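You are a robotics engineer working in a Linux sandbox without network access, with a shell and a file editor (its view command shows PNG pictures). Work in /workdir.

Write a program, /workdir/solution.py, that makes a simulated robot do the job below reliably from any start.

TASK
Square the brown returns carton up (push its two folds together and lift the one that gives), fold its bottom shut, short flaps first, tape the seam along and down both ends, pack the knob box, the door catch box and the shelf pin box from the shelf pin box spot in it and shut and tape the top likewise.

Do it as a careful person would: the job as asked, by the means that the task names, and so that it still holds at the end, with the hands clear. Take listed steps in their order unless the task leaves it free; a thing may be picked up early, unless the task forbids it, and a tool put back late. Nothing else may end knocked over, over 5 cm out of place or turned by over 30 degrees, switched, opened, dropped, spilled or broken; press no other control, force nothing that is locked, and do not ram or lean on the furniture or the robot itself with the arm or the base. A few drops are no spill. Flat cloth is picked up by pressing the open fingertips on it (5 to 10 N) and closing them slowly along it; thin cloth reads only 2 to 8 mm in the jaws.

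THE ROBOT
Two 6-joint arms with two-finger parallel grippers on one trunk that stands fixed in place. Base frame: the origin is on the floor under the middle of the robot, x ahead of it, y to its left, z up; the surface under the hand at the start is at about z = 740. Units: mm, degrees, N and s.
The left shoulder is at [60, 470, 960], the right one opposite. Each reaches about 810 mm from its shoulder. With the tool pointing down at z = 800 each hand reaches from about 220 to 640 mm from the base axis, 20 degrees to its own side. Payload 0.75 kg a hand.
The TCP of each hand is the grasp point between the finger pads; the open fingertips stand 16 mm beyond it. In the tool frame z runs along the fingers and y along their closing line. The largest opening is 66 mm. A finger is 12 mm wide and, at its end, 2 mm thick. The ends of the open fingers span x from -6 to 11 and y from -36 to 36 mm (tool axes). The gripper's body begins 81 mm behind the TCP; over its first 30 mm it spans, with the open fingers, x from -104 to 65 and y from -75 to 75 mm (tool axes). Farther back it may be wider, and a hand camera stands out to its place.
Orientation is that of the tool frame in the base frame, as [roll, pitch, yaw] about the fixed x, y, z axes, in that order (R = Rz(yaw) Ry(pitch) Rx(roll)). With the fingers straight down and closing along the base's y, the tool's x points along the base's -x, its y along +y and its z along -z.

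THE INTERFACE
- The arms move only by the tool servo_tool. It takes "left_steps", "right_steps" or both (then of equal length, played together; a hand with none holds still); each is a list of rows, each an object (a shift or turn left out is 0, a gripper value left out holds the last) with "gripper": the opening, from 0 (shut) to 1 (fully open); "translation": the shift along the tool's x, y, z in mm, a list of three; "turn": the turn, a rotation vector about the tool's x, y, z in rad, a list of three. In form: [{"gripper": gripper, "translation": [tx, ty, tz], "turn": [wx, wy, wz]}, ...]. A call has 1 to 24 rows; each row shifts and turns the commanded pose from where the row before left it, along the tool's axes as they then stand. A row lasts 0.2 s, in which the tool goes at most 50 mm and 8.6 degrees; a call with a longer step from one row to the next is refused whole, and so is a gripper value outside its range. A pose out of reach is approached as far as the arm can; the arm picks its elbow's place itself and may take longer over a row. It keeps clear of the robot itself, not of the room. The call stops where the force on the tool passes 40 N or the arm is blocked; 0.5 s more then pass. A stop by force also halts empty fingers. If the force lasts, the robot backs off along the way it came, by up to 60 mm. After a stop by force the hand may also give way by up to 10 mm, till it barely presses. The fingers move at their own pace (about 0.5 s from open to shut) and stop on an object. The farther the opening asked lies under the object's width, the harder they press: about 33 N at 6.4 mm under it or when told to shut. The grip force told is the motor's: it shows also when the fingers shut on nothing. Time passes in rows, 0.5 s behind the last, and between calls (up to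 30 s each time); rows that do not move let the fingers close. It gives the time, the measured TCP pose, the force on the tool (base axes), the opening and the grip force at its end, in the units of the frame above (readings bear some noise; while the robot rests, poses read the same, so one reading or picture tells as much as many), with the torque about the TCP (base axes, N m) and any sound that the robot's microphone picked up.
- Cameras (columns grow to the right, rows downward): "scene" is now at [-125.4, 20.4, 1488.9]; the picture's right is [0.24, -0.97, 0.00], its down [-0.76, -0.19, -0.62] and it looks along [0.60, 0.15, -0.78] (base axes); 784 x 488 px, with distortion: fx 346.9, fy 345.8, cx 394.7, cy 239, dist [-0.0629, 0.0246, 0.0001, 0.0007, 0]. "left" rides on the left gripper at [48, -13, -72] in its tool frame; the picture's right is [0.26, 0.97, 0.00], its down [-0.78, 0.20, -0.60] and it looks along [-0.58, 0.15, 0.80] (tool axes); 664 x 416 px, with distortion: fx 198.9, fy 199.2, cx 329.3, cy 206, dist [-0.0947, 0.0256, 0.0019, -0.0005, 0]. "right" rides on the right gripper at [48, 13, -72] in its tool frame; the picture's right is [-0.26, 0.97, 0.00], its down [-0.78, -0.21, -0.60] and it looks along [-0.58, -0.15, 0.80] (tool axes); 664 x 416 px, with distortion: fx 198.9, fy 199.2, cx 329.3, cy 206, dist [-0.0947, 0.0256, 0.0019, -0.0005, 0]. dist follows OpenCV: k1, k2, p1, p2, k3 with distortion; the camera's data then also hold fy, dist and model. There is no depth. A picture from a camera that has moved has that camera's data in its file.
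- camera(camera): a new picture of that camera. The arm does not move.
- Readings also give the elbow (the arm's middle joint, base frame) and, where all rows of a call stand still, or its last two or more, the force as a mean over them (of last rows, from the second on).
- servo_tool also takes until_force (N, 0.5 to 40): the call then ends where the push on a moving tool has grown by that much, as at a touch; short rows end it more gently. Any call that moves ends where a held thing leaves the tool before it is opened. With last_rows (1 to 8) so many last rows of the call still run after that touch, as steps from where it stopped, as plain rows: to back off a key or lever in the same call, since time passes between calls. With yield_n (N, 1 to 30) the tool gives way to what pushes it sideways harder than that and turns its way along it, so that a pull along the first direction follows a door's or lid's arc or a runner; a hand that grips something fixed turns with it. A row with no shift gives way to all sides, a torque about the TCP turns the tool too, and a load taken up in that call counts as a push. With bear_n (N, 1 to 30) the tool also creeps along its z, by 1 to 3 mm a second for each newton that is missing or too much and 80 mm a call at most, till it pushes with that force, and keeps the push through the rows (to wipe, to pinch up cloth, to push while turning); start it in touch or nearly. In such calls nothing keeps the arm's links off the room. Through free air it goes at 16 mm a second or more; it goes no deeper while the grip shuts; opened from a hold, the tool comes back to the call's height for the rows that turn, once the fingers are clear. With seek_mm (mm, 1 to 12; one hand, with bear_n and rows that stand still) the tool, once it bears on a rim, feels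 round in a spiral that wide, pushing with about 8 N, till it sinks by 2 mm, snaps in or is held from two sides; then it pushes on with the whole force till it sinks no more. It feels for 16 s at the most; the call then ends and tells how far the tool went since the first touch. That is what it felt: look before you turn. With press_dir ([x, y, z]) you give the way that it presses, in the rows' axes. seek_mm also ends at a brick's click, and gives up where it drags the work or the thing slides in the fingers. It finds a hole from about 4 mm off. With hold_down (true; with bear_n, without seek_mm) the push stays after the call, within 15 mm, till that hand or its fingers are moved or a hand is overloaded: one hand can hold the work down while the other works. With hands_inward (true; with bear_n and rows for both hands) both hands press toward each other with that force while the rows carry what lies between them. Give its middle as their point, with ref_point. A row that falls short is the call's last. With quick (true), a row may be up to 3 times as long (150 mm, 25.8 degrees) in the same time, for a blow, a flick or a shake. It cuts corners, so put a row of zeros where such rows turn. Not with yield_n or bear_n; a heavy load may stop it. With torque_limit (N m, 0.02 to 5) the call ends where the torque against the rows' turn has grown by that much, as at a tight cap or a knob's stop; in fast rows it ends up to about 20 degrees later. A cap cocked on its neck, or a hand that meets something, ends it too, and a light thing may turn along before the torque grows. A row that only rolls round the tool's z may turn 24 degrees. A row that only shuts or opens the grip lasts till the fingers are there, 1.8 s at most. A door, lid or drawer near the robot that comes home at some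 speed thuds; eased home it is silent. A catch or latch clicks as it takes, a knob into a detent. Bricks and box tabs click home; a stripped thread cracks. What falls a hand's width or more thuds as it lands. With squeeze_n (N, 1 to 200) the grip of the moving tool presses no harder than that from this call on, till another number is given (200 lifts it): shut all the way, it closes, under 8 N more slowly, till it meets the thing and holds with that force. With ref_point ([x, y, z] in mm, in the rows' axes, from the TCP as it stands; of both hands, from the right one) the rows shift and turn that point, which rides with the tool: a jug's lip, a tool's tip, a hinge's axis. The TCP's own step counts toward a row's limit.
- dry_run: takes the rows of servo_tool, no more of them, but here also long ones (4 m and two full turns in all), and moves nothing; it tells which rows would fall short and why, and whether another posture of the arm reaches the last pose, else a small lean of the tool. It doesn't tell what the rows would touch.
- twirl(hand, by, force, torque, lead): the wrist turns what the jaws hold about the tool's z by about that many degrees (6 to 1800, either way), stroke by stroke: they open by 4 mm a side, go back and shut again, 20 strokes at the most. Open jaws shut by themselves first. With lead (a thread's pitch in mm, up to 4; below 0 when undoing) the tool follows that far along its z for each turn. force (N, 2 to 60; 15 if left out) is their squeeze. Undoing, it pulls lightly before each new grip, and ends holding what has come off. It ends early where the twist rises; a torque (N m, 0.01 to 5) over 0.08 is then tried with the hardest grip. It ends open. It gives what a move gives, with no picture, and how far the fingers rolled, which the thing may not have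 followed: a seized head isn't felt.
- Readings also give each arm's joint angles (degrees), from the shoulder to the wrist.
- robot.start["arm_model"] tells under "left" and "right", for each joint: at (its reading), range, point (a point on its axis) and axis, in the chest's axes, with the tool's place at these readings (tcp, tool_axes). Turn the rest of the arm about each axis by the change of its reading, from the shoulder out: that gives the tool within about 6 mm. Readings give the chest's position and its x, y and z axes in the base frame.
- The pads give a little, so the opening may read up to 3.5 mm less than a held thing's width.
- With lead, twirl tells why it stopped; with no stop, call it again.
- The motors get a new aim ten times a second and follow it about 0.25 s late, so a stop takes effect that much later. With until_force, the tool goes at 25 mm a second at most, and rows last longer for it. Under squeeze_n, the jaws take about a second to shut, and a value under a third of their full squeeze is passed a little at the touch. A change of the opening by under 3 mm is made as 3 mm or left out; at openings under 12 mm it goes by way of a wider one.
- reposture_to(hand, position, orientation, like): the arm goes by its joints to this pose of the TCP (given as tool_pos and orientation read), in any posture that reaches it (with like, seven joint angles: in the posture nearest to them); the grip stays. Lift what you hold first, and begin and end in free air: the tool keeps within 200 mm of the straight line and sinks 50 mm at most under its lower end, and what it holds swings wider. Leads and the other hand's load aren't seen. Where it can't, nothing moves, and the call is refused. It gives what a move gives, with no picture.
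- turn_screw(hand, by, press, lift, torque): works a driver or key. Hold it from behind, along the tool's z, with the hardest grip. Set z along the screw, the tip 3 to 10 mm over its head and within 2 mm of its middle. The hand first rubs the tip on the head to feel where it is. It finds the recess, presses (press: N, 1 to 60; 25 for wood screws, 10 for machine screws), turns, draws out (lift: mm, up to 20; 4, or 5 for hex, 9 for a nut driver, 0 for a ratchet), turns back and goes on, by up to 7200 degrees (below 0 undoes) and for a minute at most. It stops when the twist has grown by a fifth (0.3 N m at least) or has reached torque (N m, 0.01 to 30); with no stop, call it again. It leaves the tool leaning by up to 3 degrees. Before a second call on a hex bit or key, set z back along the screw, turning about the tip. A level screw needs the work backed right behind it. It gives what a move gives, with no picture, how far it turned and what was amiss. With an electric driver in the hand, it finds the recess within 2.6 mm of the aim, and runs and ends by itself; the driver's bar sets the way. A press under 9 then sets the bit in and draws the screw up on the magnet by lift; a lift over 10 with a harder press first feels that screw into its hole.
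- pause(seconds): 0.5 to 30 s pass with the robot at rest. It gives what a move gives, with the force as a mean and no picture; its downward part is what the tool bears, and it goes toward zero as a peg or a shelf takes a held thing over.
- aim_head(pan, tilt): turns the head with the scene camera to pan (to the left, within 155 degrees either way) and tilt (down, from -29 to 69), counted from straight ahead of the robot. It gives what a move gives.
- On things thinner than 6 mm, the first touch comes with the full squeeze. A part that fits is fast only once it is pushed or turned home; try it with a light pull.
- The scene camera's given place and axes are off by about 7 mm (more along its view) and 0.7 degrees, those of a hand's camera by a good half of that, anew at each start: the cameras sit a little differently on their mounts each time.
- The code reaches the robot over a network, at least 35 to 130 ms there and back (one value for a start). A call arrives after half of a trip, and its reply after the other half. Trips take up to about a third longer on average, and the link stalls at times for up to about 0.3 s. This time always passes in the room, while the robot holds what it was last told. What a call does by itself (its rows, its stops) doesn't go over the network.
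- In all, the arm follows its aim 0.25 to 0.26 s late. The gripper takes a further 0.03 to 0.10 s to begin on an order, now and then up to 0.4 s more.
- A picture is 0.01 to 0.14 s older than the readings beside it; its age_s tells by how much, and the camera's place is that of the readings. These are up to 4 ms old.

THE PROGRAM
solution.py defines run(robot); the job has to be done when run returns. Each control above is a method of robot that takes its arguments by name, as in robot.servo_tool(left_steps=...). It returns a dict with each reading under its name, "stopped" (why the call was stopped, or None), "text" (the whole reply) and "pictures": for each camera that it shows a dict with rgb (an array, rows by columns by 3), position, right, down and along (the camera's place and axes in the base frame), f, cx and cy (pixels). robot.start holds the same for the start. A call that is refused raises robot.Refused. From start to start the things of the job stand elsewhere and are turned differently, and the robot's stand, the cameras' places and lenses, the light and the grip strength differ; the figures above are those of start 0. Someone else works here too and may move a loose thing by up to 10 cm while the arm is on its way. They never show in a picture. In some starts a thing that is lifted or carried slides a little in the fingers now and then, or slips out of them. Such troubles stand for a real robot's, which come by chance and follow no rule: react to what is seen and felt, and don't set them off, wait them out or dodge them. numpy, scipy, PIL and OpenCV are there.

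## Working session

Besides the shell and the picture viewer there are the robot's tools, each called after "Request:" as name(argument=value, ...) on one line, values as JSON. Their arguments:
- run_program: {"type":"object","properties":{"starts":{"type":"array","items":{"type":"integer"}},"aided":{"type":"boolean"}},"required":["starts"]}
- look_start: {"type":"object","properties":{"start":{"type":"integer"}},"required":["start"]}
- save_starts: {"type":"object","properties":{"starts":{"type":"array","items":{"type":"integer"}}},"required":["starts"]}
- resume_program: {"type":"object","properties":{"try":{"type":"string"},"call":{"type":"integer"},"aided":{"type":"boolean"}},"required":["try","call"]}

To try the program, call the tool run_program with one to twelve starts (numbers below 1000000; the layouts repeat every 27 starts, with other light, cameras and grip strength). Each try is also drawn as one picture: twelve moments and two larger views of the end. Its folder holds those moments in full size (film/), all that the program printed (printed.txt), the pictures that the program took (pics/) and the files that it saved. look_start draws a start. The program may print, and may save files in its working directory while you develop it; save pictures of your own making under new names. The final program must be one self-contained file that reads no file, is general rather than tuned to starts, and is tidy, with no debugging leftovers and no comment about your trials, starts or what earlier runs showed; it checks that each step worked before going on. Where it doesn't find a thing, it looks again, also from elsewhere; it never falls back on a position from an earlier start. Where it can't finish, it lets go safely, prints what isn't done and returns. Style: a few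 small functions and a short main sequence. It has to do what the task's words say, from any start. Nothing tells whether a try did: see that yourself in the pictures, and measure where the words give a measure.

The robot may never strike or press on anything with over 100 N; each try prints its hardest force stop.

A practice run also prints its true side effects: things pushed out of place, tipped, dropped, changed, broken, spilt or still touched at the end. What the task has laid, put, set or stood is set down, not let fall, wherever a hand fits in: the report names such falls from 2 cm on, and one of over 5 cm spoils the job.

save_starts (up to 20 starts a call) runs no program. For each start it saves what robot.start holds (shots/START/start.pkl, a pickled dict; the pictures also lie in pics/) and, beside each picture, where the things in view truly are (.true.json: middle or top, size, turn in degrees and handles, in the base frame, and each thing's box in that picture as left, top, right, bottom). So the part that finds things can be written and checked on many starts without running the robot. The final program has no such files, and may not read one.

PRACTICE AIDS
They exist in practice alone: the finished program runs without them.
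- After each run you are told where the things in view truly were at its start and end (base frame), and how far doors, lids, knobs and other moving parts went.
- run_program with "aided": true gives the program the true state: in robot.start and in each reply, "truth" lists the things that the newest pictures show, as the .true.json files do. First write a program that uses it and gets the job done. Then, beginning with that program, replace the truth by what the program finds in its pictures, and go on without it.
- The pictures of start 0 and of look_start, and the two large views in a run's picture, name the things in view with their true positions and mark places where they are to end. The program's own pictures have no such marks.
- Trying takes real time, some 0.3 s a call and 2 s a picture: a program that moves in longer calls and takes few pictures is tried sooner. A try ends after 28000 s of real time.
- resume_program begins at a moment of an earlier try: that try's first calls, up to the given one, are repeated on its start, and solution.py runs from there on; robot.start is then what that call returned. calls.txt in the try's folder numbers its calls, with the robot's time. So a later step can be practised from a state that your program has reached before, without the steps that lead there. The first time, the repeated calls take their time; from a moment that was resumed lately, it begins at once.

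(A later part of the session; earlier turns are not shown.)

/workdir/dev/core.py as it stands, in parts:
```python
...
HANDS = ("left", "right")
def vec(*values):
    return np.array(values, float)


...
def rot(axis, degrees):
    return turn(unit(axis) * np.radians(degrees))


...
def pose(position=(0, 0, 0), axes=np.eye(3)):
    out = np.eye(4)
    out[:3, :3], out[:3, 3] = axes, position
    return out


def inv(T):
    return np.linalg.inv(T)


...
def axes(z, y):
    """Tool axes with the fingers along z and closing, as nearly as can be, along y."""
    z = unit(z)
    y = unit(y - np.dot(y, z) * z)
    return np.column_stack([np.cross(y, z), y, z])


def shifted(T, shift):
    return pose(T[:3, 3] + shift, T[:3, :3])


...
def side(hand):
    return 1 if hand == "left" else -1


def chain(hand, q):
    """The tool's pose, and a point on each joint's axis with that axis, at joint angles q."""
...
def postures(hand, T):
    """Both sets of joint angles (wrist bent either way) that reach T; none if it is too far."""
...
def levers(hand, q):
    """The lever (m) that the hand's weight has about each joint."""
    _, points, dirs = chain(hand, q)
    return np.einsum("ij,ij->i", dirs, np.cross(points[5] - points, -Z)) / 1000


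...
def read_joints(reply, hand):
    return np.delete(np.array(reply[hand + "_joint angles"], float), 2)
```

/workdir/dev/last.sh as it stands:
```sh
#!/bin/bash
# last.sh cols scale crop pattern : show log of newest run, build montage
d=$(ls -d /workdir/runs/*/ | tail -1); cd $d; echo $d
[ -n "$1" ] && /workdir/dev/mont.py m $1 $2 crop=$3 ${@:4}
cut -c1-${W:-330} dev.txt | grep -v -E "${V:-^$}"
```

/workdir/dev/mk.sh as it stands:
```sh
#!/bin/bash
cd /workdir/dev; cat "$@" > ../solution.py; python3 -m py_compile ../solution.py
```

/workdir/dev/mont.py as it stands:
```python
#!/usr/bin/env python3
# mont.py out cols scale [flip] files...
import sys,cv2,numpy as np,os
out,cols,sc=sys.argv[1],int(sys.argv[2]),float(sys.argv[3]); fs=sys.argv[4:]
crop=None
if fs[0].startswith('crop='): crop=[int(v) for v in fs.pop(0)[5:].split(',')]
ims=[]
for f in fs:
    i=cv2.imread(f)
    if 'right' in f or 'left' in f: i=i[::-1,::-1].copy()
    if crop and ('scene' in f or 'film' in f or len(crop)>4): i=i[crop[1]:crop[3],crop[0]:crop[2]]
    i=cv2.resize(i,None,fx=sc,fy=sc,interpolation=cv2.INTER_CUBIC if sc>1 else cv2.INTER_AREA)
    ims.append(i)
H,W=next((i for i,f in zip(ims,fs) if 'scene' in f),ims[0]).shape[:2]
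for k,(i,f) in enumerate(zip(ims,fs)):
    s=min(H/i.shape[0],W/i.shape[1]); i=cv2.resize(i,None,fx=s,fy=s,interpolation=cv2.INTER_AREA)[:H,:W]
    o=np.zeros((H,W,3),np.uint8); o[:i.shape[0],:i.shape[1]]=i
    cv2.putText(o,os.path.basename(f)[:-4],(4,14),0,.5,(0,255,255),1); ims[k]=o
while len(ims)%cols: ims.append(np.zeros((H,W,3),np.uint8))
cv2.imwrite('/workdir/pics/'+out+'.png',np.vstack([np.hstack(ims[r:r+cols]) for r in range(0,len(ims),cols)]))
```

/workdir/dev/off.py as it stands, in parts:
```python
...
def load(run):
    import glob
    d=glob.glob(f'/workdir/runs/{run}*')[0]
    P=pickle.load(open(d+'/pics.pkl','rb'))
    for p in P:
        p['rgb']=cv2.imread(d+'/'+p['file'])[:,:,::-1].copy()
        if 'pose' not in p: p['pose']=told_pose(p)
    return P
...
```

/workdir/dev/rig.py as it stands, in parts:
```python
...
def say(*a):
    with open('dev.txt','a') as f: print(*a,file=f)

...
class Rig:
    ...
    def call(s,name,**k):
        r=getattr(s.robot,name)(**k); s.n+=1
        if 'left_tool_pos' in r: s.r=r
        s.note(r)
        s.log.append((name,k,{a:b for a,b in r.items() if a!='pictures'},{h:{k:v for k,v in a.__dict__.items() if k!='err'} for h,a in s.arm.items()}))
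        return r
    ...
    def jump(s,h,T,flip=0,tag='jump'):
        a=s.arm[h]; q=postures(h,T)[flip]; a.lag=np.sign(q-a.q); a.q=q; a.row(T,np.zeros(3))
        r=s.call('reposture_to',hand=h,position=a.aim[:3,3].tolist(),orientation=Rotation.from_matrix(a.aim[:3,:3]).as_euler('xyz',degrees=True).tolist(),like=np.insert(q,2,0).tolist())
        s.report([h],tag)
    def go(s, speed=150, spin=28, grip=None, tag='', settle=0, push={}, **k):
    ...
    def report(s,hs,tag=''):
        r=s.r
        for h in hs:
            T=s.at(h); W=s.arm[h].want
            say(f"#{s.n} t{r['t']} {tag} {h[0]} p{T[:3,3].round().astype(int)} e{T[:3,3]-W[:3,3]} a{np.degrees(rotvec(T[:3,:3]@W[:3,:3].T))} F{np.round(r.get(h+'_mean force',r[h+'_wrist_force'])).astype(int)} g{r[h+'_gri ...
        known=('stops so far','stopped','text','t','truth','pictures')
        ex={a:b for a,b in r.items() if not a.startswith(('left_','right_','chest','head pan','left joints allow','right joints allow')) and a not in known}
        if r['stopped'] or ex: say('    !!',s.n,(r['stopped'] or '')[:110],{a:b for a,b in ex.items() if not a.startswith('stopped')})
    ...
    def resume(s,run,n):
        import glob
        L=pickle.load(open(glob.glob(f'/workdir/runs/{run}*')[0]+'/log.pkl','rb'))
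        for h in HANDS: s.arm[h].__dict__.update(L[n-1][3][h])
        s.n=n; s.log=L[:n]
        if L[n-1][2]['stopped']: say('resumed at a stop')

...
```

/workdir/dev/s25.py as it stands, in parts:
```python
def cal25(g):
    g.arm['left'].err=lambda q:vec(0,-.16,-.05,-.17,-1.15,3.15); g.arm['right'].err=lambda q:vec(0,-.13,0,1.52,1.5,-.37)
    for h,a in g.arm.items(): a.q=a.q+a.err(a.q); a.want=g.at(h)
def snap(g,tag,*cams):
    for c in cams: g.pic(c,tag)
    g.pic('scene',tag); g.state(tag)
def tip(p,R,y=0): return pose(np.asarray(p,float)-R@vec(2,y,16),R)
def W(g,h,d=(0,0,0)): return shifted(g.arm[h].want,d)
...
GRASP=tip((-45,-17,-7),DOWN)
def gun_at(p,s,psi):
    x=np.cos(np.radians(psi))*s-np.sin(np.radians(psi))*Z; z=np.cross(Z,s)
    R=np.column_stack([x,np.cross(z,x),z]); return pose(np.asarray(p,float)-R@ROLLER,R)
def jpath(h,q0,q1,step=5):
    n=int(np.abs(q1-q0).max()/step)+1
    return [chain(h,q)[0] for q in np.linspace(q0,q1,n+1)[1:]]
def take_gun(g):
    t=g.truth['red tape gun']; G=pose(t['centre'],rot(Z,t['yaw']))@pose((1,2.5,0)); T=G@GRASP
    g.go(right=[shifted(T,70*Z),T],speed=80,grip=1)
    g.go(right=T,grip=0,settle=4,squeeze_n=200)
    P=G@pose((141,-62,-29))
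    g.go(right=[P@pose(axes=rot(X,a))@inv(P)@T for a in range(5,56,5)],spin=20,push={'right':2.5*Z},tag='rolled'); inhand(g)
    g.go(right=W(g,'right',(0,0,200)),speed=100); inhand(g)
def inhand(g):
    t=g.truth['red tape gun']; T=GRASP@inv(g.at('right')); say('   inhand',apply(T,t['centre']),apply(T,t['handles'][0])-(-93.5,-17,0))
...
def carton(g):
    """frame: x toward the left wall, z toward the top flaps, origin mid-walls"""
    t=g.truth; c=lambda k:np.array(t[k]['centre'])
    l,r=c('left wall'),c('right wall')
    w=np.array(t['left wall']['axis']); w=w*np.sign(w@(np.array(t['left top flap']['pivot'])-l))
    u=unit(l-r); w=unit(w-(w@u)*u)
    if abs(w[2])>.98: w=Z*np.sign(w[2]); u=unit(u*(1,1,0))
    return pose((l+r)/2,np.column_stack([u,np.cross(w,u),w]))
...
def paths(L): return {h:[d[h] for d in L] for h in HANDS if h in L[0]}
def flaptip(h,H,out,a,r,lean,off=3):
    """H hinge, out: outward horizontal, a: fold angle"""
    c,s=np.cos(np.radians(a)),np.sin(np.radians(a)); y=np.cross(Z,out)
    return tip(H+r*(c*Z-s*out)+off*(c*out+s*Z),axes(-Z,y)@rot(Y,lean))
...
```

Request:
resume_program(try="028_start25", call=134, aided=true)

```text
start 25: the program ran to its end; ended at 257 s after 26 calls; force stops 2, the hardest at 40 N; side effects: returns back bottom is still touched; returns front bottom is still touched; returns gun is still touched; picture: runs/029_start25/film.png
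truly, at the start (base frame, mm): knob box middle [308.0, 162.0, 759.0], turned 34.0 degrees; brown returns carton inside top [365.0, -105.0, 828.0], turned -90.0 degrees; door catch box middle [406.0, 102.0, 755.0], turned 98.0 degrees; shelf pin box middle [520.0, 120.0, 757.0], turned -81.0 degrees; brown returns carton back wall middle [410.0, -275.0, 752.0], turned to 178.0 degrees (shut 90.0, open 0.0); brown returns carton back bottom flap middle [316.0, -275.0, 752.0], turned to 0.0 degrees (shut 90.0, open 0.0); brown returns carton back top flap middle [504.0, -275.0, 752.0], turned to 0.0 degrees (shut 90.0, open 0.0); brown returns carton left wall middle [410.0, -70.0, 749.0], turned to 2.0 degrees (shut 90.0, open 0.0); brown returns carton front bottom flap middle [316.0, -105.0, 742.0], turned to 0.0 degrees (shut 90.0, open 0.0); brown returns carton front top flap middle [504.0, -105.0, 742.0], turned to 0.0 degrees (shut 90.0, open 0.0); brown returns carton left bottom flap middle [320.0, -70.0, 749.0], turned to 0.0 degrees (shut 90.0, open 0.0); brown returns carton left top flap middle [500.0, -70.0, 749.0], turned to 0.0 degrees (shut 90.0, open 0.0); red tape gun middle [420.0, -550.0, 769.0], turned 10.0 degrees; carton leaflet middle [780.0, -190.0, 873.0], turned -90.0 degrees
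truly, at the end (base frame, mm): brown returns carton middle [386.0, -108.0, 876.0], turned -9.0 degrees; knob box middle [282.0, 351.0, 759.0], turned -91.0 degrees; brown returns carton inside top [399.0, -22.0, 921.0], turned -9.0 degrees; door catch box middle [379.0, 355.0, 755.0], turned 90.0 degrees; shelf pin box middle [474.0, 357.0, 757.0], turned -90.0 degrees; brown returns carton left bottom flap middle [323.0, -12.0, 924.0], turned to 89.6 degrees (shut 90.0, open 0.0); red tape gun middle [604.0, -64.0, 918.0], turned -149.0 degrees; brown returns carton left wall middle [281.0, -4.0, 876.0], turned to 88.4 degrees (shut 90.0, open 0.0); brown returns carton front bottom flap middle [392.0, -66.0, 931.0], turned to 85.3 degrees (shut 90.0, open 0.0); brown returns carton back bottom flap middle [410.0, 20.0, 930.0], turned to 86.4 degrees (shut 90.0, open 0.0); brown returns carton right wall middle [522.0, -41.0, 876.0], turned to 88.4 degrees (shut 90.0, open 0.0); brown returns carton right bottom flap middle [479.0, -34.0, 923.0], turned to 90.9 degrees (shut 90.0, open 0.0); brown returns carton back wall middle [417.0, 63.0, 876.0], turned to 91.6 degrees (shut 90.0, open 0.0); brown returns carton left top flap middle [281.0, -4.0, 787.0], turned to 0.0 degrees (shut 90.0, open 0.0); brown returns carton right top flap middle [519.0, -41.0, 787.0], turned to 3.5 degrees (shut 90.0, open 0.0); brown returns carton front top flap middle [386.0, -107.0, 783.0], turned to 1.2 degrees (shut 90.0, open 0.0)
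truly, parts that move: brown returns carton back wall turns from 90 (shut) to 0 (open) degrees: 178 at the start, 91.6 to 178 on the way, 91.6 at the end; brown returns carton back bottom flap turns from 90 (shut) to 0 (open) degrees: 0 at the start, -1.5 to 90.3 on the way, 86.4 at the end; brown returns carton back top flap turns from 90 (shut) to 0 (open) degrees: 0 at the start, -0.5 to 1.3 on the way, 0.6 at the end; brown returns carton left wall turns from 90 (shut) to 0 (open) degrees: 2 at the start, 2 to 88.4 on the way, 88.4 at the end; brown returns carton front bottom flap turns from 90 (shut) to 0 (open) degrees: 0 at the start, -1.5 to 90.3 on the way, 85.3 at the end; brown returns carton front top flap turns from 90 (shut) to 0 (open) degrees: 0 at the start, 0 to 1.8 on the way, 1.2 at the end; brown returns carton left bottom flap turns from 90 (shut) to 0 (open) degrees: 0 at the start, 0 to 96.8 on the way, 89.6 at the end; brown returns carton left top flap turns from 90 (shut) to 0 (open) degrees: 0 at the start, 0 to 0 on the way, 0 at the end
```

```bash
cd /workdir/dev; W=150 V='^   T' ./last.sh 3 1 240,20,640,310 'p*_[abcde]_scene*'
```

```text
/workdir/runs/029_start25/
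#136 t226.2  r p[ 380 -575  925] e[-0.8 -0.6 -2.9] a[ 0.   0.3 -0.1] F[0 0 3] g66.1 q[-18   2 115  -2  62 -28]
#137 t229.0  r p[ 380 -569  777] e[-1.3  3.  -1.3] a[0.1 0.5 0.1] F[0 0 4] g66.1 q[-17  21 124  -2  35 -27]
#138 t231.0  r p[ 380 -569  776] e[-1.1  2.3 -1.8] a[0.1 0.4 0.1] F[0 0 6] g21.8 q[-17  21 124  -2  34 -27]
#139 t235.9 rolled r p[ 389 -622  796] e[-0.7 -0.4 -2.2] a[-0.4  0.8 -0.5] F[-7  7 -1] g21.8 q[-41  47  87  29  92 -62]
   inhand [-0.9 -3.3  5.5] [-0.8 -1.7  4. ]
#140 t238.5  r p[ 389 -623  993] e[-0.8 -1.7 -5.3] a[ 0.1  1.4 -0.4] F[  1  -1 -10] g21.8 q[-41  28  80  33 115 -47]
   inhand [-0.1 -3.5  6.4] [ 0.1 -2.4  4.6]
#142 t245.8 swing r p[ 612 -123 1164] e[-0.1 -0.  -0.5] a[-0.3 -0.2  0. ] F[-17  -6  -8] g21.8 q[ 16  42  45  86  64 104]
   inhand [-3.9  9.1  7.9] [-4.   9.7  6.5]
#143 t247.6 near r p[ 611  -62 1055] e[-0.7  1.1  0.6] a[-0.2 -0.1  0.1] F[ 0  1 -1] g21.8 q[22 50 50 94 58 89]
   inhand [-2.8  8.9  7.2] [-2.8  9.5  6.6]
#147 t249.6 press r p[ 596  -52 1017] e[ -2.4   9.1 -37.7] a[-1.4  2.   0.9] F[ 31  12 -13] g21.8 q[23 50 57 96 58 84]
   inhand [-2.8  9.5  7.5] [-3.1 10.6  6.8]
#150 t251.8 up r p[ 600  -50 1028] e[  0.8  10.5 -76.3] a[-2.7  3.   1. ] F[ 4  2 -2] g21.8 q[23 50 54 93 58 89]
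    !! 150 stopped in row 7 (right hand): the arm was blocked; the commanded pose is now the measured one {}
   inhand [-2.6  9.1  7. ] [-3.1 10.5  6.3]
#154 t255.1 edge r p[ 597  -53 1005] e[  20.5    4.7 -111. ] a[-3.9  9.4  0.3] F[-6 -3 -3] g21.8 q[23 50 57 93 57 86]
    !! 154 stopped in row 13 (right hand): the force on the tool passed its limit at 40 N (the readings are from after th {}
   inhand [-3.5  9.2  6.8] [-3.1 10.3  6.7]
#157 t257.0 top r p[586 -57 961] e[  90.6  -13.7 -142.4] a[-4.5 17.1 -1.4] F[-10  -4  -3] g21.8 q[24 50 64 94 56 78]
    !! 157 stopped in row 7 (right hand): the force on the tool passed its limit at 40 N (the readings are from after the {}
   inhand [-3.7  9.6  6.8] [-3.6  8.9  6.2]
```

View /workdir/pics/m.png

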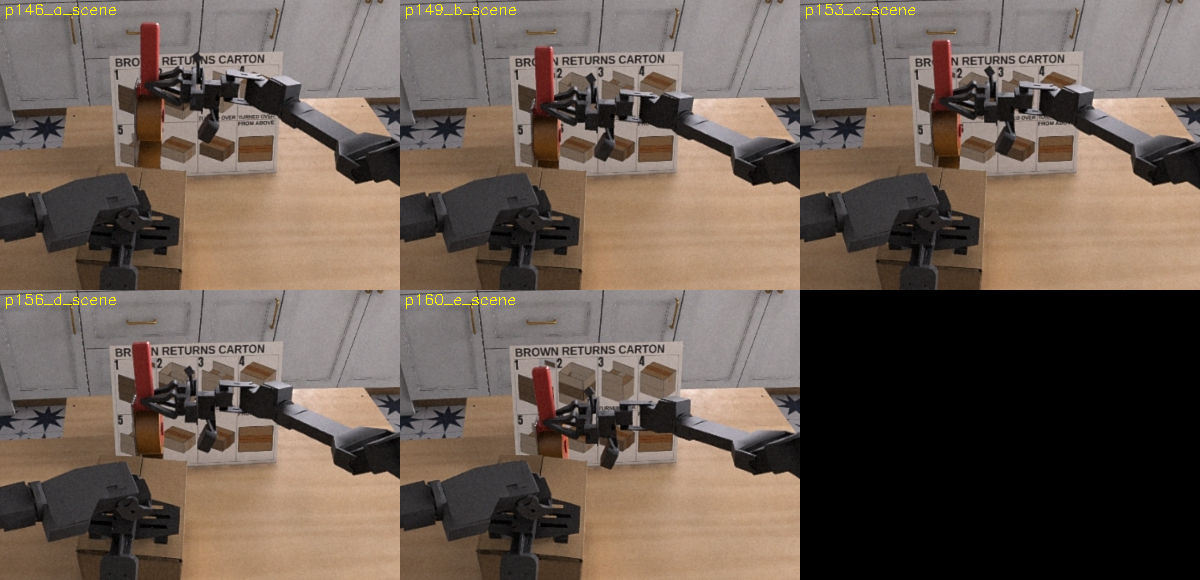

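```bash
cd /workdir/runs/029_start25; /workdir/dev/mont.py m 3 0.8 crop=0,0,664,416 'p*_[abce]_right*' 'p*_[ae]_left*'; python3 - <<'E'
import pickle,numpy as np
L=pickle.load(open('log.pkl','rb'))
np.set_printoptions(precision=2,suppress=True)
for n in (143,147):
    l=L[n-1]; print(n,l[2]['right_tool_pos'],l[3]['right']['aim'][:3,3])
l=L[146]
for w in l[1]['right_steps']: print(np.array(w['translation']),np.degrees(w['turn']))
print(l[2]['text'][:1500])
E
```

```text
143 [615.5, -62.1, 1047.9] [ 613.01  -61.95 1062.67]
147 [600.4, -52.8, 1008.9] [ 588.98  -52.88 1086.29]
[ 22.5  -12.61  -0.43] [ 0.38  1.02 -1.81]
[-0.86 -5.32  1.84] [ 0.22 -0.07 -0.02]
[-0.88 -5.33  1.82] [ 0.22 -0.07 -0.02]
[-0.9  -5.34  1.8 ] [ 0.22 -0.08 -0.02]
[ 0. -0.  0.] [0. 0. 0.]
[ 0. -0.  0.] [0. 0. 0.]
t: 249.6
left_tool_pos: [313.4, -6.7, 942.6]
left_orientation: [-177.8, -19.8, -12.5]
left_wrist_force: [-1.6, 0.5, 21.1]
left_mean force: [-1.57, 0.82, 21.15]
left_ft_torque: [0.09, -0.05, 0.01]
left_grip_width: 64.7
left_gripper_force: 0.0
left_joint angles: [68.4, 32.0, 0.0, 68.0, -18.7, 71.4, -119.0]
left_elbow: [137.1, 275.1, 1183.0]
right_tool_pos: [600.4, -52.8, 1008.9]
right_orientation: [-107.2, -78.0, 8.0]
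right_wrist_force: [30.5, 11.7, -13.2]
right_mean force: [30.51, 12.13, -12.66]
right_ft_torque: [-0.09, -0.25, 0.21]
right_grip_width: 21.8
right_gripper_force: 29.0
right_joint angles: [23.4, 49.9, 0.0, 56.8, 96.4, 58.2, 83.9]
right_elbow: [305.9, -364.1, 1106.8]
right joints allow a turn about the tool's z of: [90.0, -260.0]
chest position: [0.0, -0.0, 959.9]
chest axes: [[1.0, 0.0, 0.0002], [0.0, 1.0, 0.0], [-0.0002, 0.0, 1.0]]
head pan, tilt: [-5.0, 47.9][ WARN:0@0.013] global loadsave.cpp:275 findDecoder imread_('p*_[abce]_right*'): can't open/read file: check file path/integrity
Traceback (most recent call last):
  File "/workdir/dev/mont.py", line 10, in <module>
    if 'right' in f or 'left' in f: i=i[::-1,::-1].copy()
                                      ~^^^^^^^^^^^
TypeError: 'NoneType' object is not subscriptable
```

View /workdir/pics/m.png

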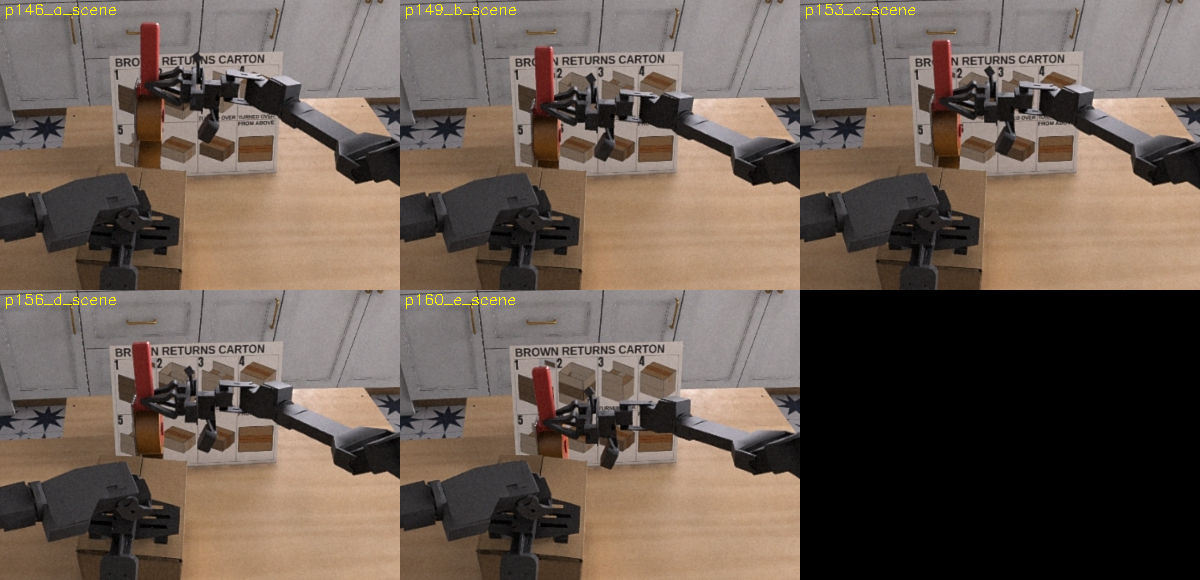

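```bash
cd /workdir/dev; cat > tq.py <<'E'
#!/usr/bin/env python3
import sys,pickle,glob
from core import *
np.set_printoptions(precision=1,suppress=True,linewidth=200)
def torques(r,h):
    q=read_joints(r,h); T,P,A=chain(h,q); F=np.array(r.get(h+'_mean force',r[h+'_wrist_force'])); M=np.array(r[h+'_ft_torque'])
    return -np.einsum('ij,ij->i',A,np.cross((T[:3,3]-P)/1000,F)+M)
if __name__=='__main__':
    L=pickle.load(open(glob.glob(f'/workdir/runs/{sys.argv[1]}*')[0]+'/log.pkl','rb')); h=sys.argv[2]
    for n in range(int(sys.argv[3]),min(len(L),int(sys.argv[4]))+1):
        l=L[n-1]
        if l[0]=='camera': continue
        q=read_joints(l[2],h); c=min(postures(h,l[3][h]['aim']),key=lambda a:abs(a-q).sum())
        print(n,q,'cmd-q',c-q,'tau',torques(l[2],h)[:3],'lever %.2f'%levers(h,q)[1])
E
chmod +x tq.py; ./tq.py 029 right 135 160; cd ../runs/029_start25;  /workdir/dev/mont.py m 3 0.7 crop=0,0,664,416 p*_[abce]_right* p*_[ae]_left*
```

```text
136 [-18.1   1.9 114.6  -1.6  62.4 -27.6] cmd-q [-0.1 -0.1 -0.2 -0.1  0.1 -0.3] tau [0.1 0.9 0.5] lever 0.34
137 [-17.1  20.7 123.7  -1.6  34.7 -26.8] cmd-q [-0.3  0.1  0.1 -0.1 -0.5 -0.2] tau [0.2 1.1 0.5] lever 0.34
138 [-17.2  20.8 123.7  -1.6  34.5 -26.9] cmd-q [-0.2 -0.   0.1 -0.1 -0.3 -0.1] tau [-0.  2.  1.] lever 0.34
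139 [-41.1  47.1  87.3  29.3  91.5 -61.9] cmd-q [-0.2 -0.3 -1.   0.7  1.  -1.1] tau [-1.  -1.9 -3.2] lever 0.41
140 [-41.2  27.7  80.2  33.1 114.7 -46.9] cmd-q [-0.1 -3.  -1.   1.   0.6 -0.4] tau [ 0.1 -3.2 -1.1] lever 0.41
141 [ 3.1 38.7 52.2 74.6 75.7 70.6] cmd-q [ 0.2 -1.1 -0.7  1.2 -0.7 -0.2] tau [-3.5 -1.5 -3.2] lever 0.56
142 [ 16.   41.7  44.6  86.4  63.9 104.5] cmd-q [ 0.2 -0.8 -1.2  1.4 -0.4  0.2] tau [-2.9 -1.3 -2.8] lever 0.59
143 [22.  49.8 50.5 94.2 58.4 88.6] cmd-q [ 0.1 -0.9 -0.1  1.3  0.4 -0.5] tau [-0.2 -0.9 -0.5] lever 0.62
147 [23.4 49.9 56.8 96.4 58.2 83.9] cmd-q [ 0.4 -6.3 -0.3  0.8  0.2  0.8] tau [ 6.  -9.8 -1.6] lever 0.61
150 [23.4 49.8 53.8 93.  57.6 89.1] cmd-q [ 0.4 -8.5 -4.  -0.7 -0.2  5.1] tau [ 0.8 -2.  -0.6] lever 0.61
154 [23.4 49.8 56.9 92.6 56.9 86.1] cmd-q [  0.7 -12.9   2.1   1.2  -1.   -1.9] tau [-0.9 -1.9 -2. ] lever 0.61
157 [23.7 49.5 64.3 94.2 55.5 78. ] cmd-q [  6.  -26.4  19.5   8.2  -3.4 -16.7] tau [-1.9 -1.8 -2.7] lever 0.60
```

View /workdir/pics/m.png

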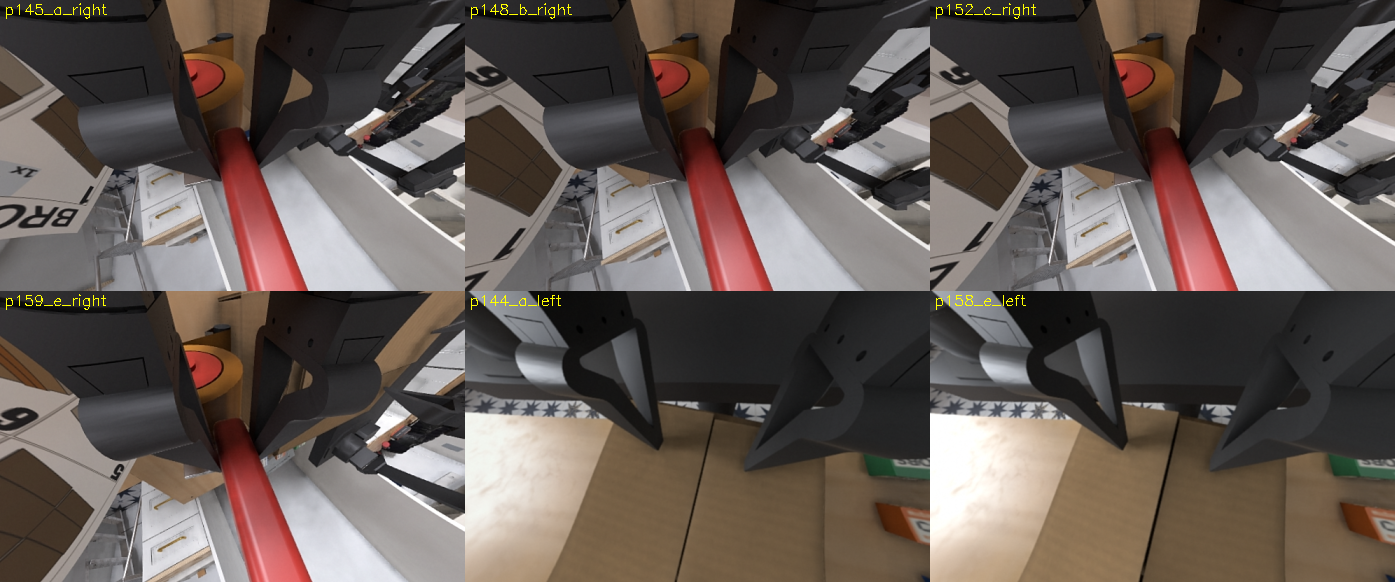

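```bash
cd /workdir/dev; cat > an8.py <<'E'
from tq import *
seen=set(); D=[]
for f in sorted(glob.glob('/workdir/runs/0*/log.pkl')):
    L=pickle.load(open(f,'rb'))
    prev={}
    for n,l in enumerate(L):
        if len(l)<4 or l[0] not in('servo_tool','reposture_to') or l[2].get('stopped'): continue
        for h in HANDS:
            try: q=read_joints(l[2],h); a=l[3][h]; c=min(postures(h,a['aim']),key=lambda a:abs(a-q).sum())
            except Exception: continue
            k=(h,tuple(q))
            if k in seen: continue
            seen.add(k); D.append((int(f[14:17]),n+1,side(h),q[1],levers(h,q)[1],a['lag'][1],(c-q)[1],torques(l[2],h)[1],np.linalg.norm(a.get('push',0))))
D=np.array(D); np.set_printoptions(precision=2)
U=D[(D[:,5]<-.9)&(D[:,8]<3)]
for lo in np.arange(.25,.65,.05):
    m=(U[:,4]>lo)&(U[:,4]<=lo+.05); V=D[(D[:,5]>.9)&(D[:,8]<3)&(D[:,4]>lo)&(D[:,4]<=lo+.05)]
    if m.any(): print('%.2f'%lo,m.sum(),'up',np.median(U[m,6:8],0),'down',len(V),np.median(V[:,6:8],0))
print(U[U[:,4]>.53]); print(D[np.argsort(D[:,7])[:6]])
print(np.linalg.lstsq(np.c_[D[:,6],D[:,4],np.ones(len(D))][abs(D[:,6])<4],D[abs(D[:,6])<4,7],rcond=None)[0])
E
python3 an8.py
```

```text
0.25 35 up [-1.68 -1.66] down 35 [0.34 1.32]
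0.30 106 up [-1.79 -0.7 ] down 57 [0.1  1.37]
0.35 143 up [-2.16 -1.31] down 163 [-0.01  1.22]
0.40 116 up [-2.42 -2.27] down 154 [-0.03  0.11]
0.45 15 up [-2.37 -0.45] down 51 [-0.02 -0.34]
0.50 6 up [-2.72  0.14] down 21 [-0.19 -0.56]
0.55 2 up [-2.79 -1.72] down 22 [-0.5  -0.31]
[[ 8.   22.    1.   57.1   0.58 -1.   -3.19 -3.71  0.  ]
 [25.   66.   -1.   40.6   0.56 -1.   -2.39  0.27  0.  ]
 [25.   67.   -1.   36.    0.54 -1.   -2.71  1.33  0.  ]]
[[ 29.   147.    -1.    49.9    0.61  -1.    -6.29  -9.8    5.59]
 [ 11.    66.    -1.    27.7    0.43  -1.    -4.03  -7.48   0.  ]
 [ 13.    45.    -1.    30.7    0.43  -1.    -3.73  -6.9    0.  ]
 [ 13.    60.    -1.    28.2    0.41  -1.    -3.84  -6.38   0.  ]
 [ 13.    44.    -1.    31.1    0.43  -1.    -3.38  -6.12   0.  ]
 [ 11.    97.    -1.    31.6    0.43  -1.    -3.41  -5.51   0.  ]]
[1.61 0.41 1.31]
```

```bash
cd /workdir/runs; for d in 016* 017* 018* 019* 020* 023* 024*; do echo $d $(ls $d | grep -E '^p[0-9].*(right|left)' | tr '\n' ' ' | cut -c1-400); done
```

```text
016_start25
017_start25
018_start25
019_start25
020_start25 p038_v0_right.png p040_v1_right.png p042_v2_right.png p044_v3_right.png p046_v4_right.png p049_pre_right.png p052_shut_right.png p055_up1_right.png p058_up2_right.png p061_dn_right.png
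023_start25
024_start25 p061_c_left.png p064_d480_left.png p067_d450_left.png p070_d400_left.png p073_d350_left.png p076_e_left.png p077_e_right.png p082_c_left.png p085_d480_left.png p088_d450_left.png p091_d400_left.png p094_d350_left.png p097_e_left.png p098_e_right.png
```

```bash
cd /workdir/runs/020_start25; /workdir/dev/mont.py m 3 1.4 crop=150,0,510,250 p038* p040* p042* p044* p046* ../029*/p148*
```

```text
(no output)
```

View /workdir/pics/m.png

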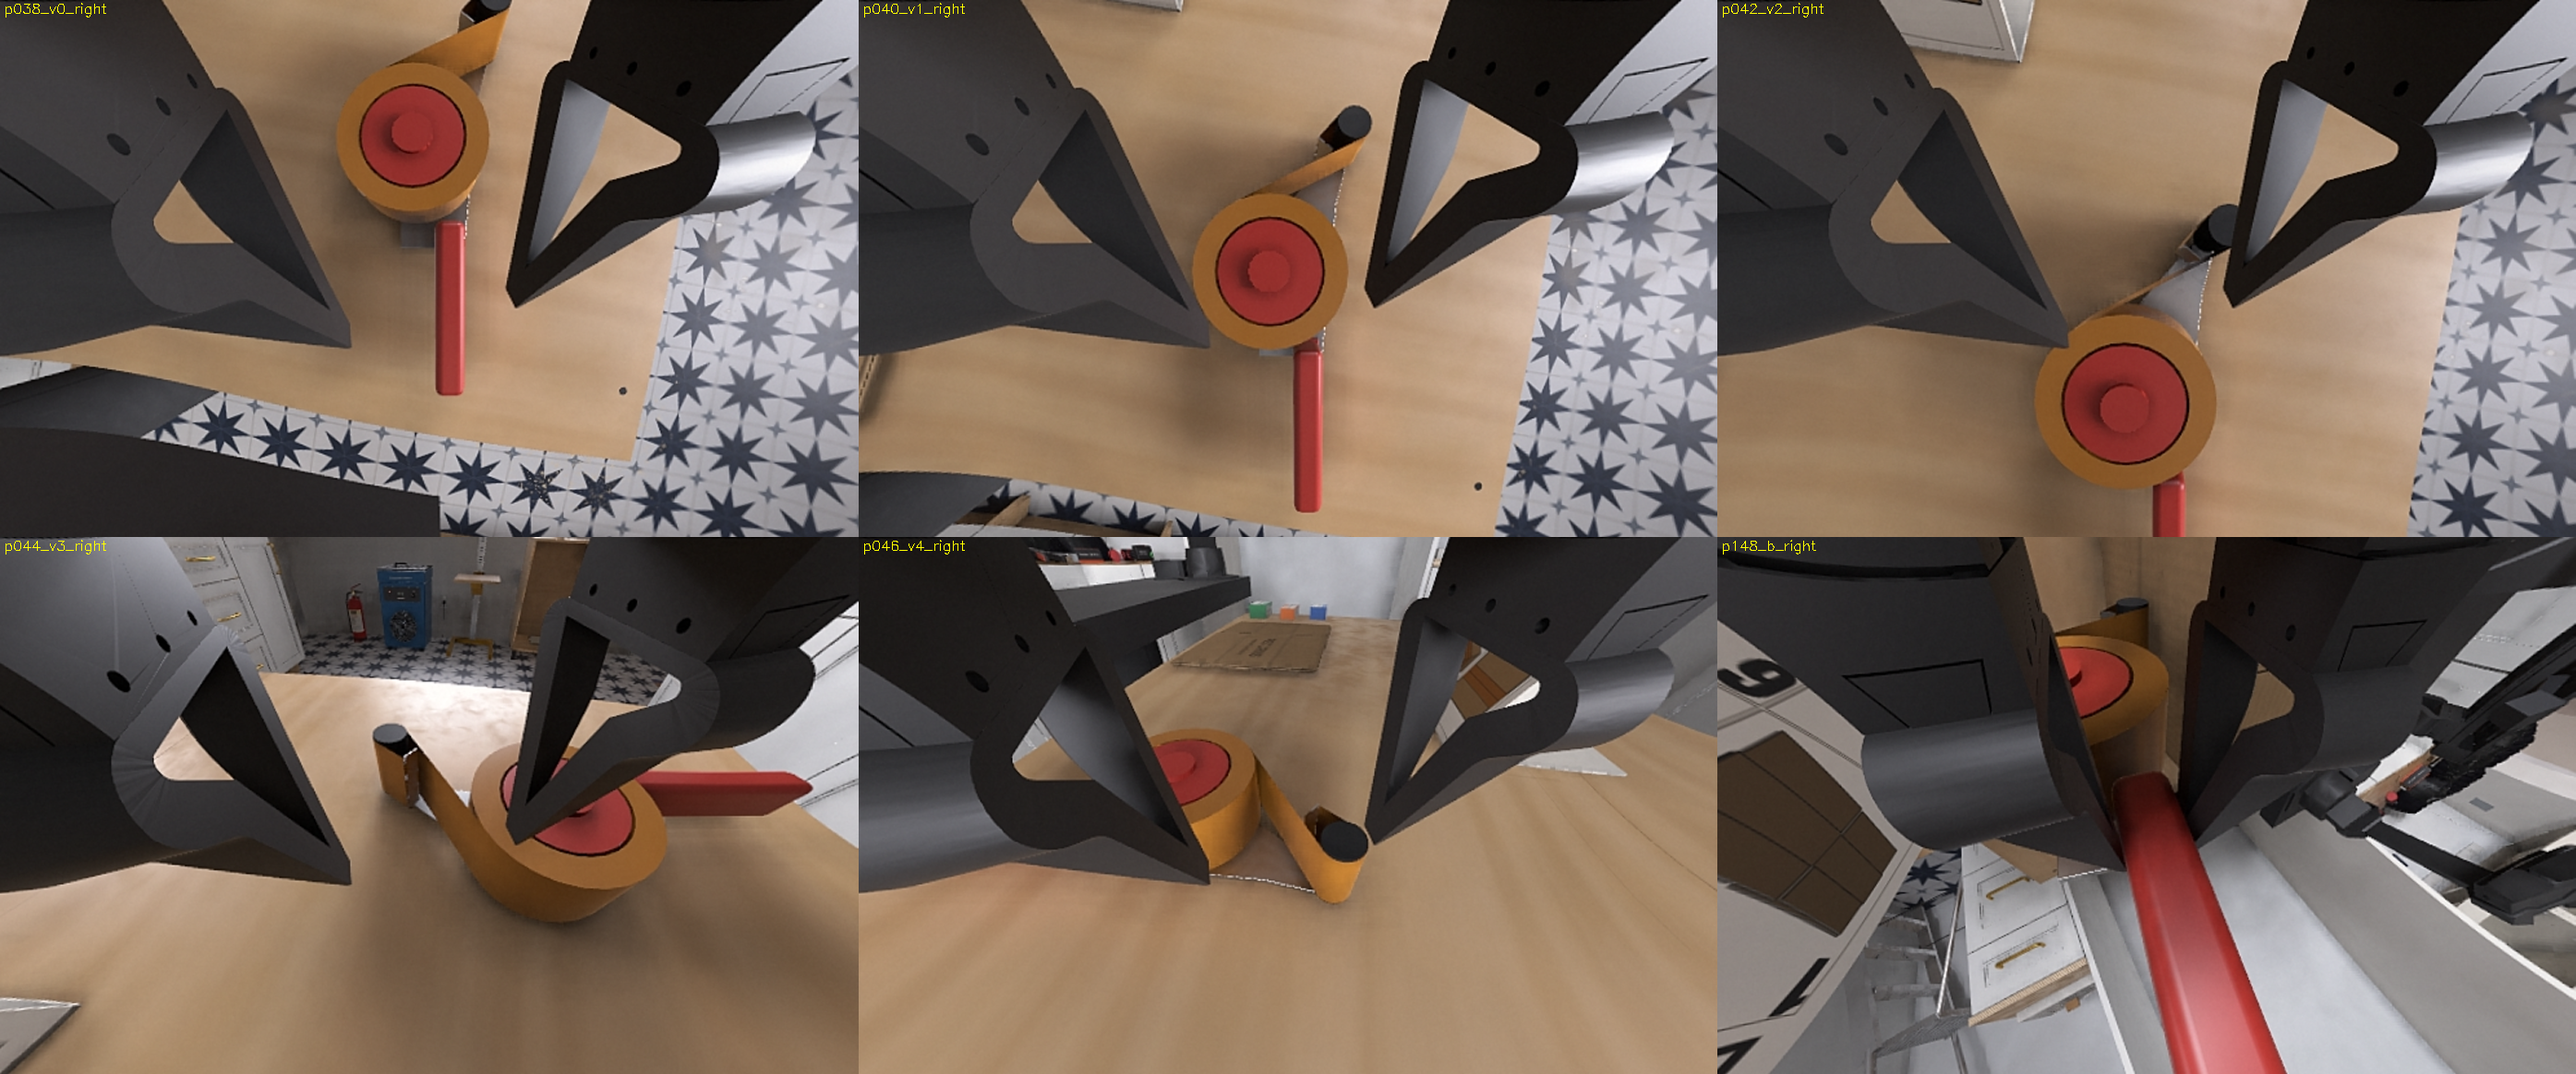

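```bash
cd /workdir/dev; cat >> s25.py <<'E'
def load(h,q):
    T,P,A=chain(h,q); m=.79*.75*(P[2]-P[0])+.74*(.38*P[2]+.62*P[4]-P[0])+.96*(P[4]+125*T[:3,2]-P[0])
    return 9.81e-3*A[1]@np.cross(m,-Z)
E
sed -i 's/ q{read_joints(r,h).round().astype(int)}")/ q{read_joints(r,h).round().astype(int)} L{load(h,read_joints(r,h)):.1f}")/' rig.py
cat > e16.py <<'E'
SIG=150; GOAL=(400,-40)
def main(g):
    cal25(g); g.resume('027',107); snap(g,'s')
    C=carton(g); f=g.truth['front bottom flap']; ax=np.array(f['axis']); ax*=np.sign(ax[1]); yaw=np.degrees(np.arctan2(ax[1],ax[0])); say(yaw)
    T=tip(np.array(f['pivot'])+58*Z,axes(-Z,np.cross(ax,Z))@rot(Y,12))
    g.go(left=W(g,'left',(-30,200,0)),right=shifted(T,45*Z),grip={'right':.6},spin=40)
    g.go(right=T,speed=60); g.go(right=T,grip=0,settle=4,squeeze_n=200)
    P=pose(C[:3,3]); goal=vec(*GOAL,C[2,3])
    g.go(right=[pose(P[:3,3]+k*(goal-P[:3,3]),rot(Z,k*(SIG-yaw)))@inv(P)@T for k in np.linspace(0,1,20)[1:]],tag='yaw'); snap(g,'yawed')
    g.go(right=W(g,'right'),grip=.6,settle=3); g.go(right=W(g,'right',(0,0,40)))
    C=seen(g,pose(goal,rot(Z,SIG-yaw)@C[:3,:3])); v=C[:3,1]; H={h:C[:3,3]+51*Z+85*side(h)*v+30*side(h)*C[:3,0] for h in HANDS}
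    F=lambda a,lean,off=3,r=55:{h:flaptip(h,H[h],side(h)*v,a,r,lean,off) for h in HANDS}
    g.go(right=W(g,'right',(-20,-60,0)))
    for h,T in F(0,45,50).items(): g.jump(h,shifted(T,20*Z))
    g.go(**F(0,45,30),grip=0)
    g.go(**paths([F(a,45-a/9) for a in range(0,91,10)]),speed=60)
    g.go(**F(90,35),push={h:-6*Z for h in HANDS},settle=2); g.call('pause',seconds=15)
    g.go(**paths([F(a,45-a/9) for a in range(80,29,-10)]),push={h:0*Z for h in HANDS},speed=60); snap(g,'rel')
    g.go(left=W(g,'left',(0,60,80)),right=W(g,'right',(50,-200,30)))
    C=seen(g,C); s=C[:3,0]; top=C[:3,3]+55*Z
    L=lambda z: tip(top+40*s+z*Z,axes(-Z,np.cross(Z,s))@rot(Y,35))
    g.jump('left',L(90)); g.go(left=L(70),grip=1,settle=2); g.go(left=L(0),speed=40); g.go(left=L(0),push={'left':-14*Z},settle=3); snap(g,'hold')
    g.gun=1; C=seen(g,C); s=C[:3,0]; top=C[:3,3]+53*Z
    t=g.truth['red tape gun']; G=pose(t['centre'],rot(Z,t['yaw']))
    g.go(right=jpath('right',g.arm['right'].q,postures('right',shifted(G@GRASP,150*Z))[0]),grip=1)
    take_gun(g)
    T=lambda a,z,psi: gun_at(top+a*s+z*Z,s,psi)@pose((3,-7,-7))@GRASP
    g.go(right=jpath('right',g.arm['right'].q,postures('right',shifted(T(-170,60,80),-60*Y))[0]),tag='swing'); inhand(g)
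    g.go(right=[T(-160,60,80),T(-150,-50,80)],tag='near'); snap(g,'a','left','right'); inhand(g)
    g.go(right=T(-136.5,-50,80),speed=20,push={'right':2.5*Z+5*s},settle=2,tag='press'); snap(g,'b','right'); inhand(g)
    if g.go(right=T(-136.5,0,80),speed=30,tag='up')['stopped']: return
    snap(g,'c','left','right'); inhand(g)
    if g.go(right=[T(-124-12.5*np.cos(a),12.5*np.sin(a),80+a*15) for a in np.radians([22,45,68,90])],speed=20,push={'right':-4*Z},tag='edge')['stopped']: return
    snap(g,'d','left'); inhand(g)
    g.go(right=T(-60,12.5,100),speed=30,tag='top'); snap(g,'e','left','right'); inhand(g)
E
./mk.sh core.py rig.py s25.py e16.py; ./dry.py 027 107 v
```

```text
#109  l p[ 353  284 1072] q[ 28  -6  95   7  87 118] L4.9
#109  r p[ 298   -9 1041] q[ 60  26  57   5  85 148] L8.6
#110  r p[ 297  -11 1006] q[ 60  25  67   5  76 146] L8.5
#111  r p[ 297  -11 1006] q[ 60  25  67   5  76 146] L8.5
#112 yaw r p[ 361 -116  994] q[45 24 70 10 89 75] L8.1
#114  r p[ 361 -116  994] q[45 24 70 10 89 75] L8.1
#115  r p[ 361 -115 1034] q[45 24 62 10 96 77] L8.1
#116  r p[ 338 -179 1045] q[41 10 81 10 91 71] L6.7
#117 jump l p[ 451  103 1006] q[28 36 58 45 91 83] L9.2
#118 jump r p[ 350 -185 1016] q[ 37 -13 124  32  28 134] L4.5
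#119  l p[437  84 980] q[30 37 62 46 86 82] L9.2
#119  r p[ 364 -162  988] q[ 39  -5 122  35  24 131] L5.2
#120  l p[392  11 928] q[43 41 60 35 76 92] L9.6
#120  r p[405 -88 935] q[ 45  15 101  15  30 153] L7.5
#121  l p[392  13 917] q[43 42 61 35 76 92] L9.6
#121  r p[403 -90 925] q[ 45  16 101  15  30 153] L7.5
#123  l p[409  40 994] q[37 36 60 42 83 88] L9.2
#123  r p[ 389 -120  992] q[ 42   3 110  24  27 145] L6.3
#125  l p[ 410  100 1079] q[32 27 59 42 93 90] L8.4
#125  r p[ 441 -318 1023] q[  7  -6 114  41  50 106] L5.1
#126 jump l p[ 354  -13 1040] q[  65   22   71  -23   60 -142] L8.5
#127  l p[ 354  -15 1004] q[  65   24   74  -23   56 -139] L8.6
#128  l p[354 -14 930] q[  65   27   83  -28   46 -133] L8.7
#129  l p[350  -7 901] q[  65   30   84  -27   46 -133] L8.8
#132  r p[ 381 -576  924] q[-18   3 114  -2  63 -28] L5.4
#133  r p[ 375 -569  770] q[-17  22 124  -2  34 -27] L6.1
#134  r p[ 375 -569  770] q[-17  22 124  -2  34 -27] L6.1
#135 rolled r p[ 390 -622  796] q[-41  48  87  30  92 -63] L8.1
#136  r p[ 390 -622 1010] q[-41  26  80  34 115 -47] L7.4
#138 swing r p[ 590 -216 1176] q[11 17 85 99 49 84] L8.1
#139 near r p[ 576 -144 1045] q[ 20  27  95 120  47  58] L8.7
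#143 press r p[ 555 -130 1066] q[ 23  23  97 122  46  56] L8.4
#146 up r p[ 556 -129 1124] q[ 23  19  92 115  42  66] L8.3
#150 edge r p[ 488  -96 1119] q[ 32  10 104 125  34  34] L7.4
#153 r p[ 443  -70 1120] e[-2.9 -1.3 -4.4] a[-0.8  0.4 -0.1] F[-10 -11  -7] g0.0 q[ 39   6 109 136  30  28] L6.9
dry ok
```

Request:
resume_program(try="027_start25", call=107, aided=true)

```text
start 25: the program ran to its end; ended at 254 s after 39 calls; force stops 1, the hardest at 40 N; side effects: returns back bottom is still touched; returns front bottom is still touched; returns gun is still touched; returns gun does not stay where it was left; picture: runs/030_start25/film.png
truly, at the start (base frame, mm): knob box middle [308.0, 162.0, 759.0], turned 34.0 degrees; brown returns carton inside top [365.0, -105.0, 828.0], turned -90.0 degrees; door catch box middle [406.0, 102.0, 755.0], turned 98.0 degrees; shelf pin box middle [520.0, 120.0, 757.0], turned -81.0 degrees; brown returns carton back wall middle [410.0, -275.0, 752.0], turned to 178.0 degrees (shut 90.0, open 0.0); brown returns carton back bottom flap middle [316.0, -275.0, 752.0], turned to 0.0 degrees (shut 90.0, open 0.0); brown returns carton back top flap middle [504.0, -275.0, 752.0], turned to 0.0 degrees (shut 90.0, open 0.0); brown returns carton left wall middle [410.0, -70.0, 749.0], turned to 2.0 degrees (shut 90.0, open 0.0); brown returns carton front bottom flap middle [316.0, -105.0, 742.0], turned to 0.0 degrees (shut 90.0, open 0.0); brown returns carton front top flap middle [504.0, -105.0, 742.0], turned to 0.0 degrees (shut 90.0, open 0.0); brown returns carton left bottom flap middle [320.0, -70.0, 749.0], turned to 0.0 degrees (shut 90.0, open 0.0); brown returns carton left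 top flap middle [500.0, -70.0, 749.0], turned to 0.0 degrees (shut 90.0, open 0.0); red tape gun middle [420.0, -550.0, 769.0], turned 10.0 degrees; carton leaflet middle [780.0, -190.0, 873.0], turned -90.0 degrees
truly, at the end (base frame, mm): brown returns carton middle [393.0, -135.0, 876.0], turned -9.0 degrees; knob box middle [282.0, 351.0, 759.0], turned -91.0 degrees; brown returns carton inside top [407.0, -50.0, 921.0], turned -9.0 degrees; door catch box middle [379.0, 355.0, 755.0], turned 90.0 degrees; shelf pin box middle [474.0, 357.0, 757.0], turned -90.0 degrees; brown returns carton left bottom flap middle [327.0, -35.0, 923.0], turned to 89.6 degrees (shut 90.0, open 0.0); red tape gun middle [623.0, -81.0, 968.0], turned -176.0 degrees; brown returns carton front bottom flap middle [400.0, -93.0, 930.0], turned to 86.5 degrees (shut 90.0, open 0.0); brown returns carton back bottom flap middle [409.0, -6.0, 929.0], turned to 87.0 degrees (shut 90.0, open 0.0); brown returns carton left wall middle [284.0, -30.0, 876.0], turned to 91.6 degrees (shut 90.0, open 0.0); brown returns carton back wall middle [416.0, 37.0, 876.0], turned to 88.4 degrees (shut 90.0, open 0.0); brown returns carton right bottom flap middle [482.0, -63.0, 923.0], turned to 90.9 degrees (shut 90.0, open 0.0); brown returns carton right wall middle [525.0, -69.0, 876.0], turned to 91.6 degrees (shut 90.0, open 0.0); brown returns carton left top flap middle [284.0, -30.0, 787.0], turned to 0.0 degrees (shut 90.0, open 0.0); brown returns carton front top flap middle [393.0, -134.0, 783.0], turned to 1.7 degrees (shut 90.0, open 0.0); brown returns carton back top flap middle [416.0, 37.0, 783.0], turned to -0.3 degrees (shut 90.0, open 0.0)
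truly, parts that move: brown returns carton back wall turns from 90 (shut) to 0 (open) degrees: 178 at the start, 87.9 to 178 on the way, 88.4 at the end; brown returns carton back bottom flap turns from 90 (shut) to 0 (open) degrees: 0 at the start, -1.5 to 90.3 on the way, 87 at the end; brown returns carton back top flap turns from 90 (shut) to 0 (open) degrees: 0 at the start, -0.5 to 1 on the way, -0.3 at the end; brown returns carton left wall turns from 90 (shut) to 0 (open) degrees: 2 at the start, 2 to 92.1 on the way, 91.6 at the end; brown returns carton front bottom flap turns from 90 (shut) to 0 (open) degrees: 0 at the start, -1.5 to 90.3 on the way, 86.5 at the end; brown returns carton front top flap turns from 90 (shut) to 0 (open) degrees: 0 at the start, 0 to 1.8 on the way, 1.7 at the end; brown returns carton left bottom flap turns from 90 (shut) to 0 (open) degrees: 0 at the start, 0 to 96.8 on the way, 89.6 at the end; brown returns carton left top flap turns from 90 (shut) to 0 (open) degrees: 0 at the start, 0 to 0 on the way, 0 at the end
```

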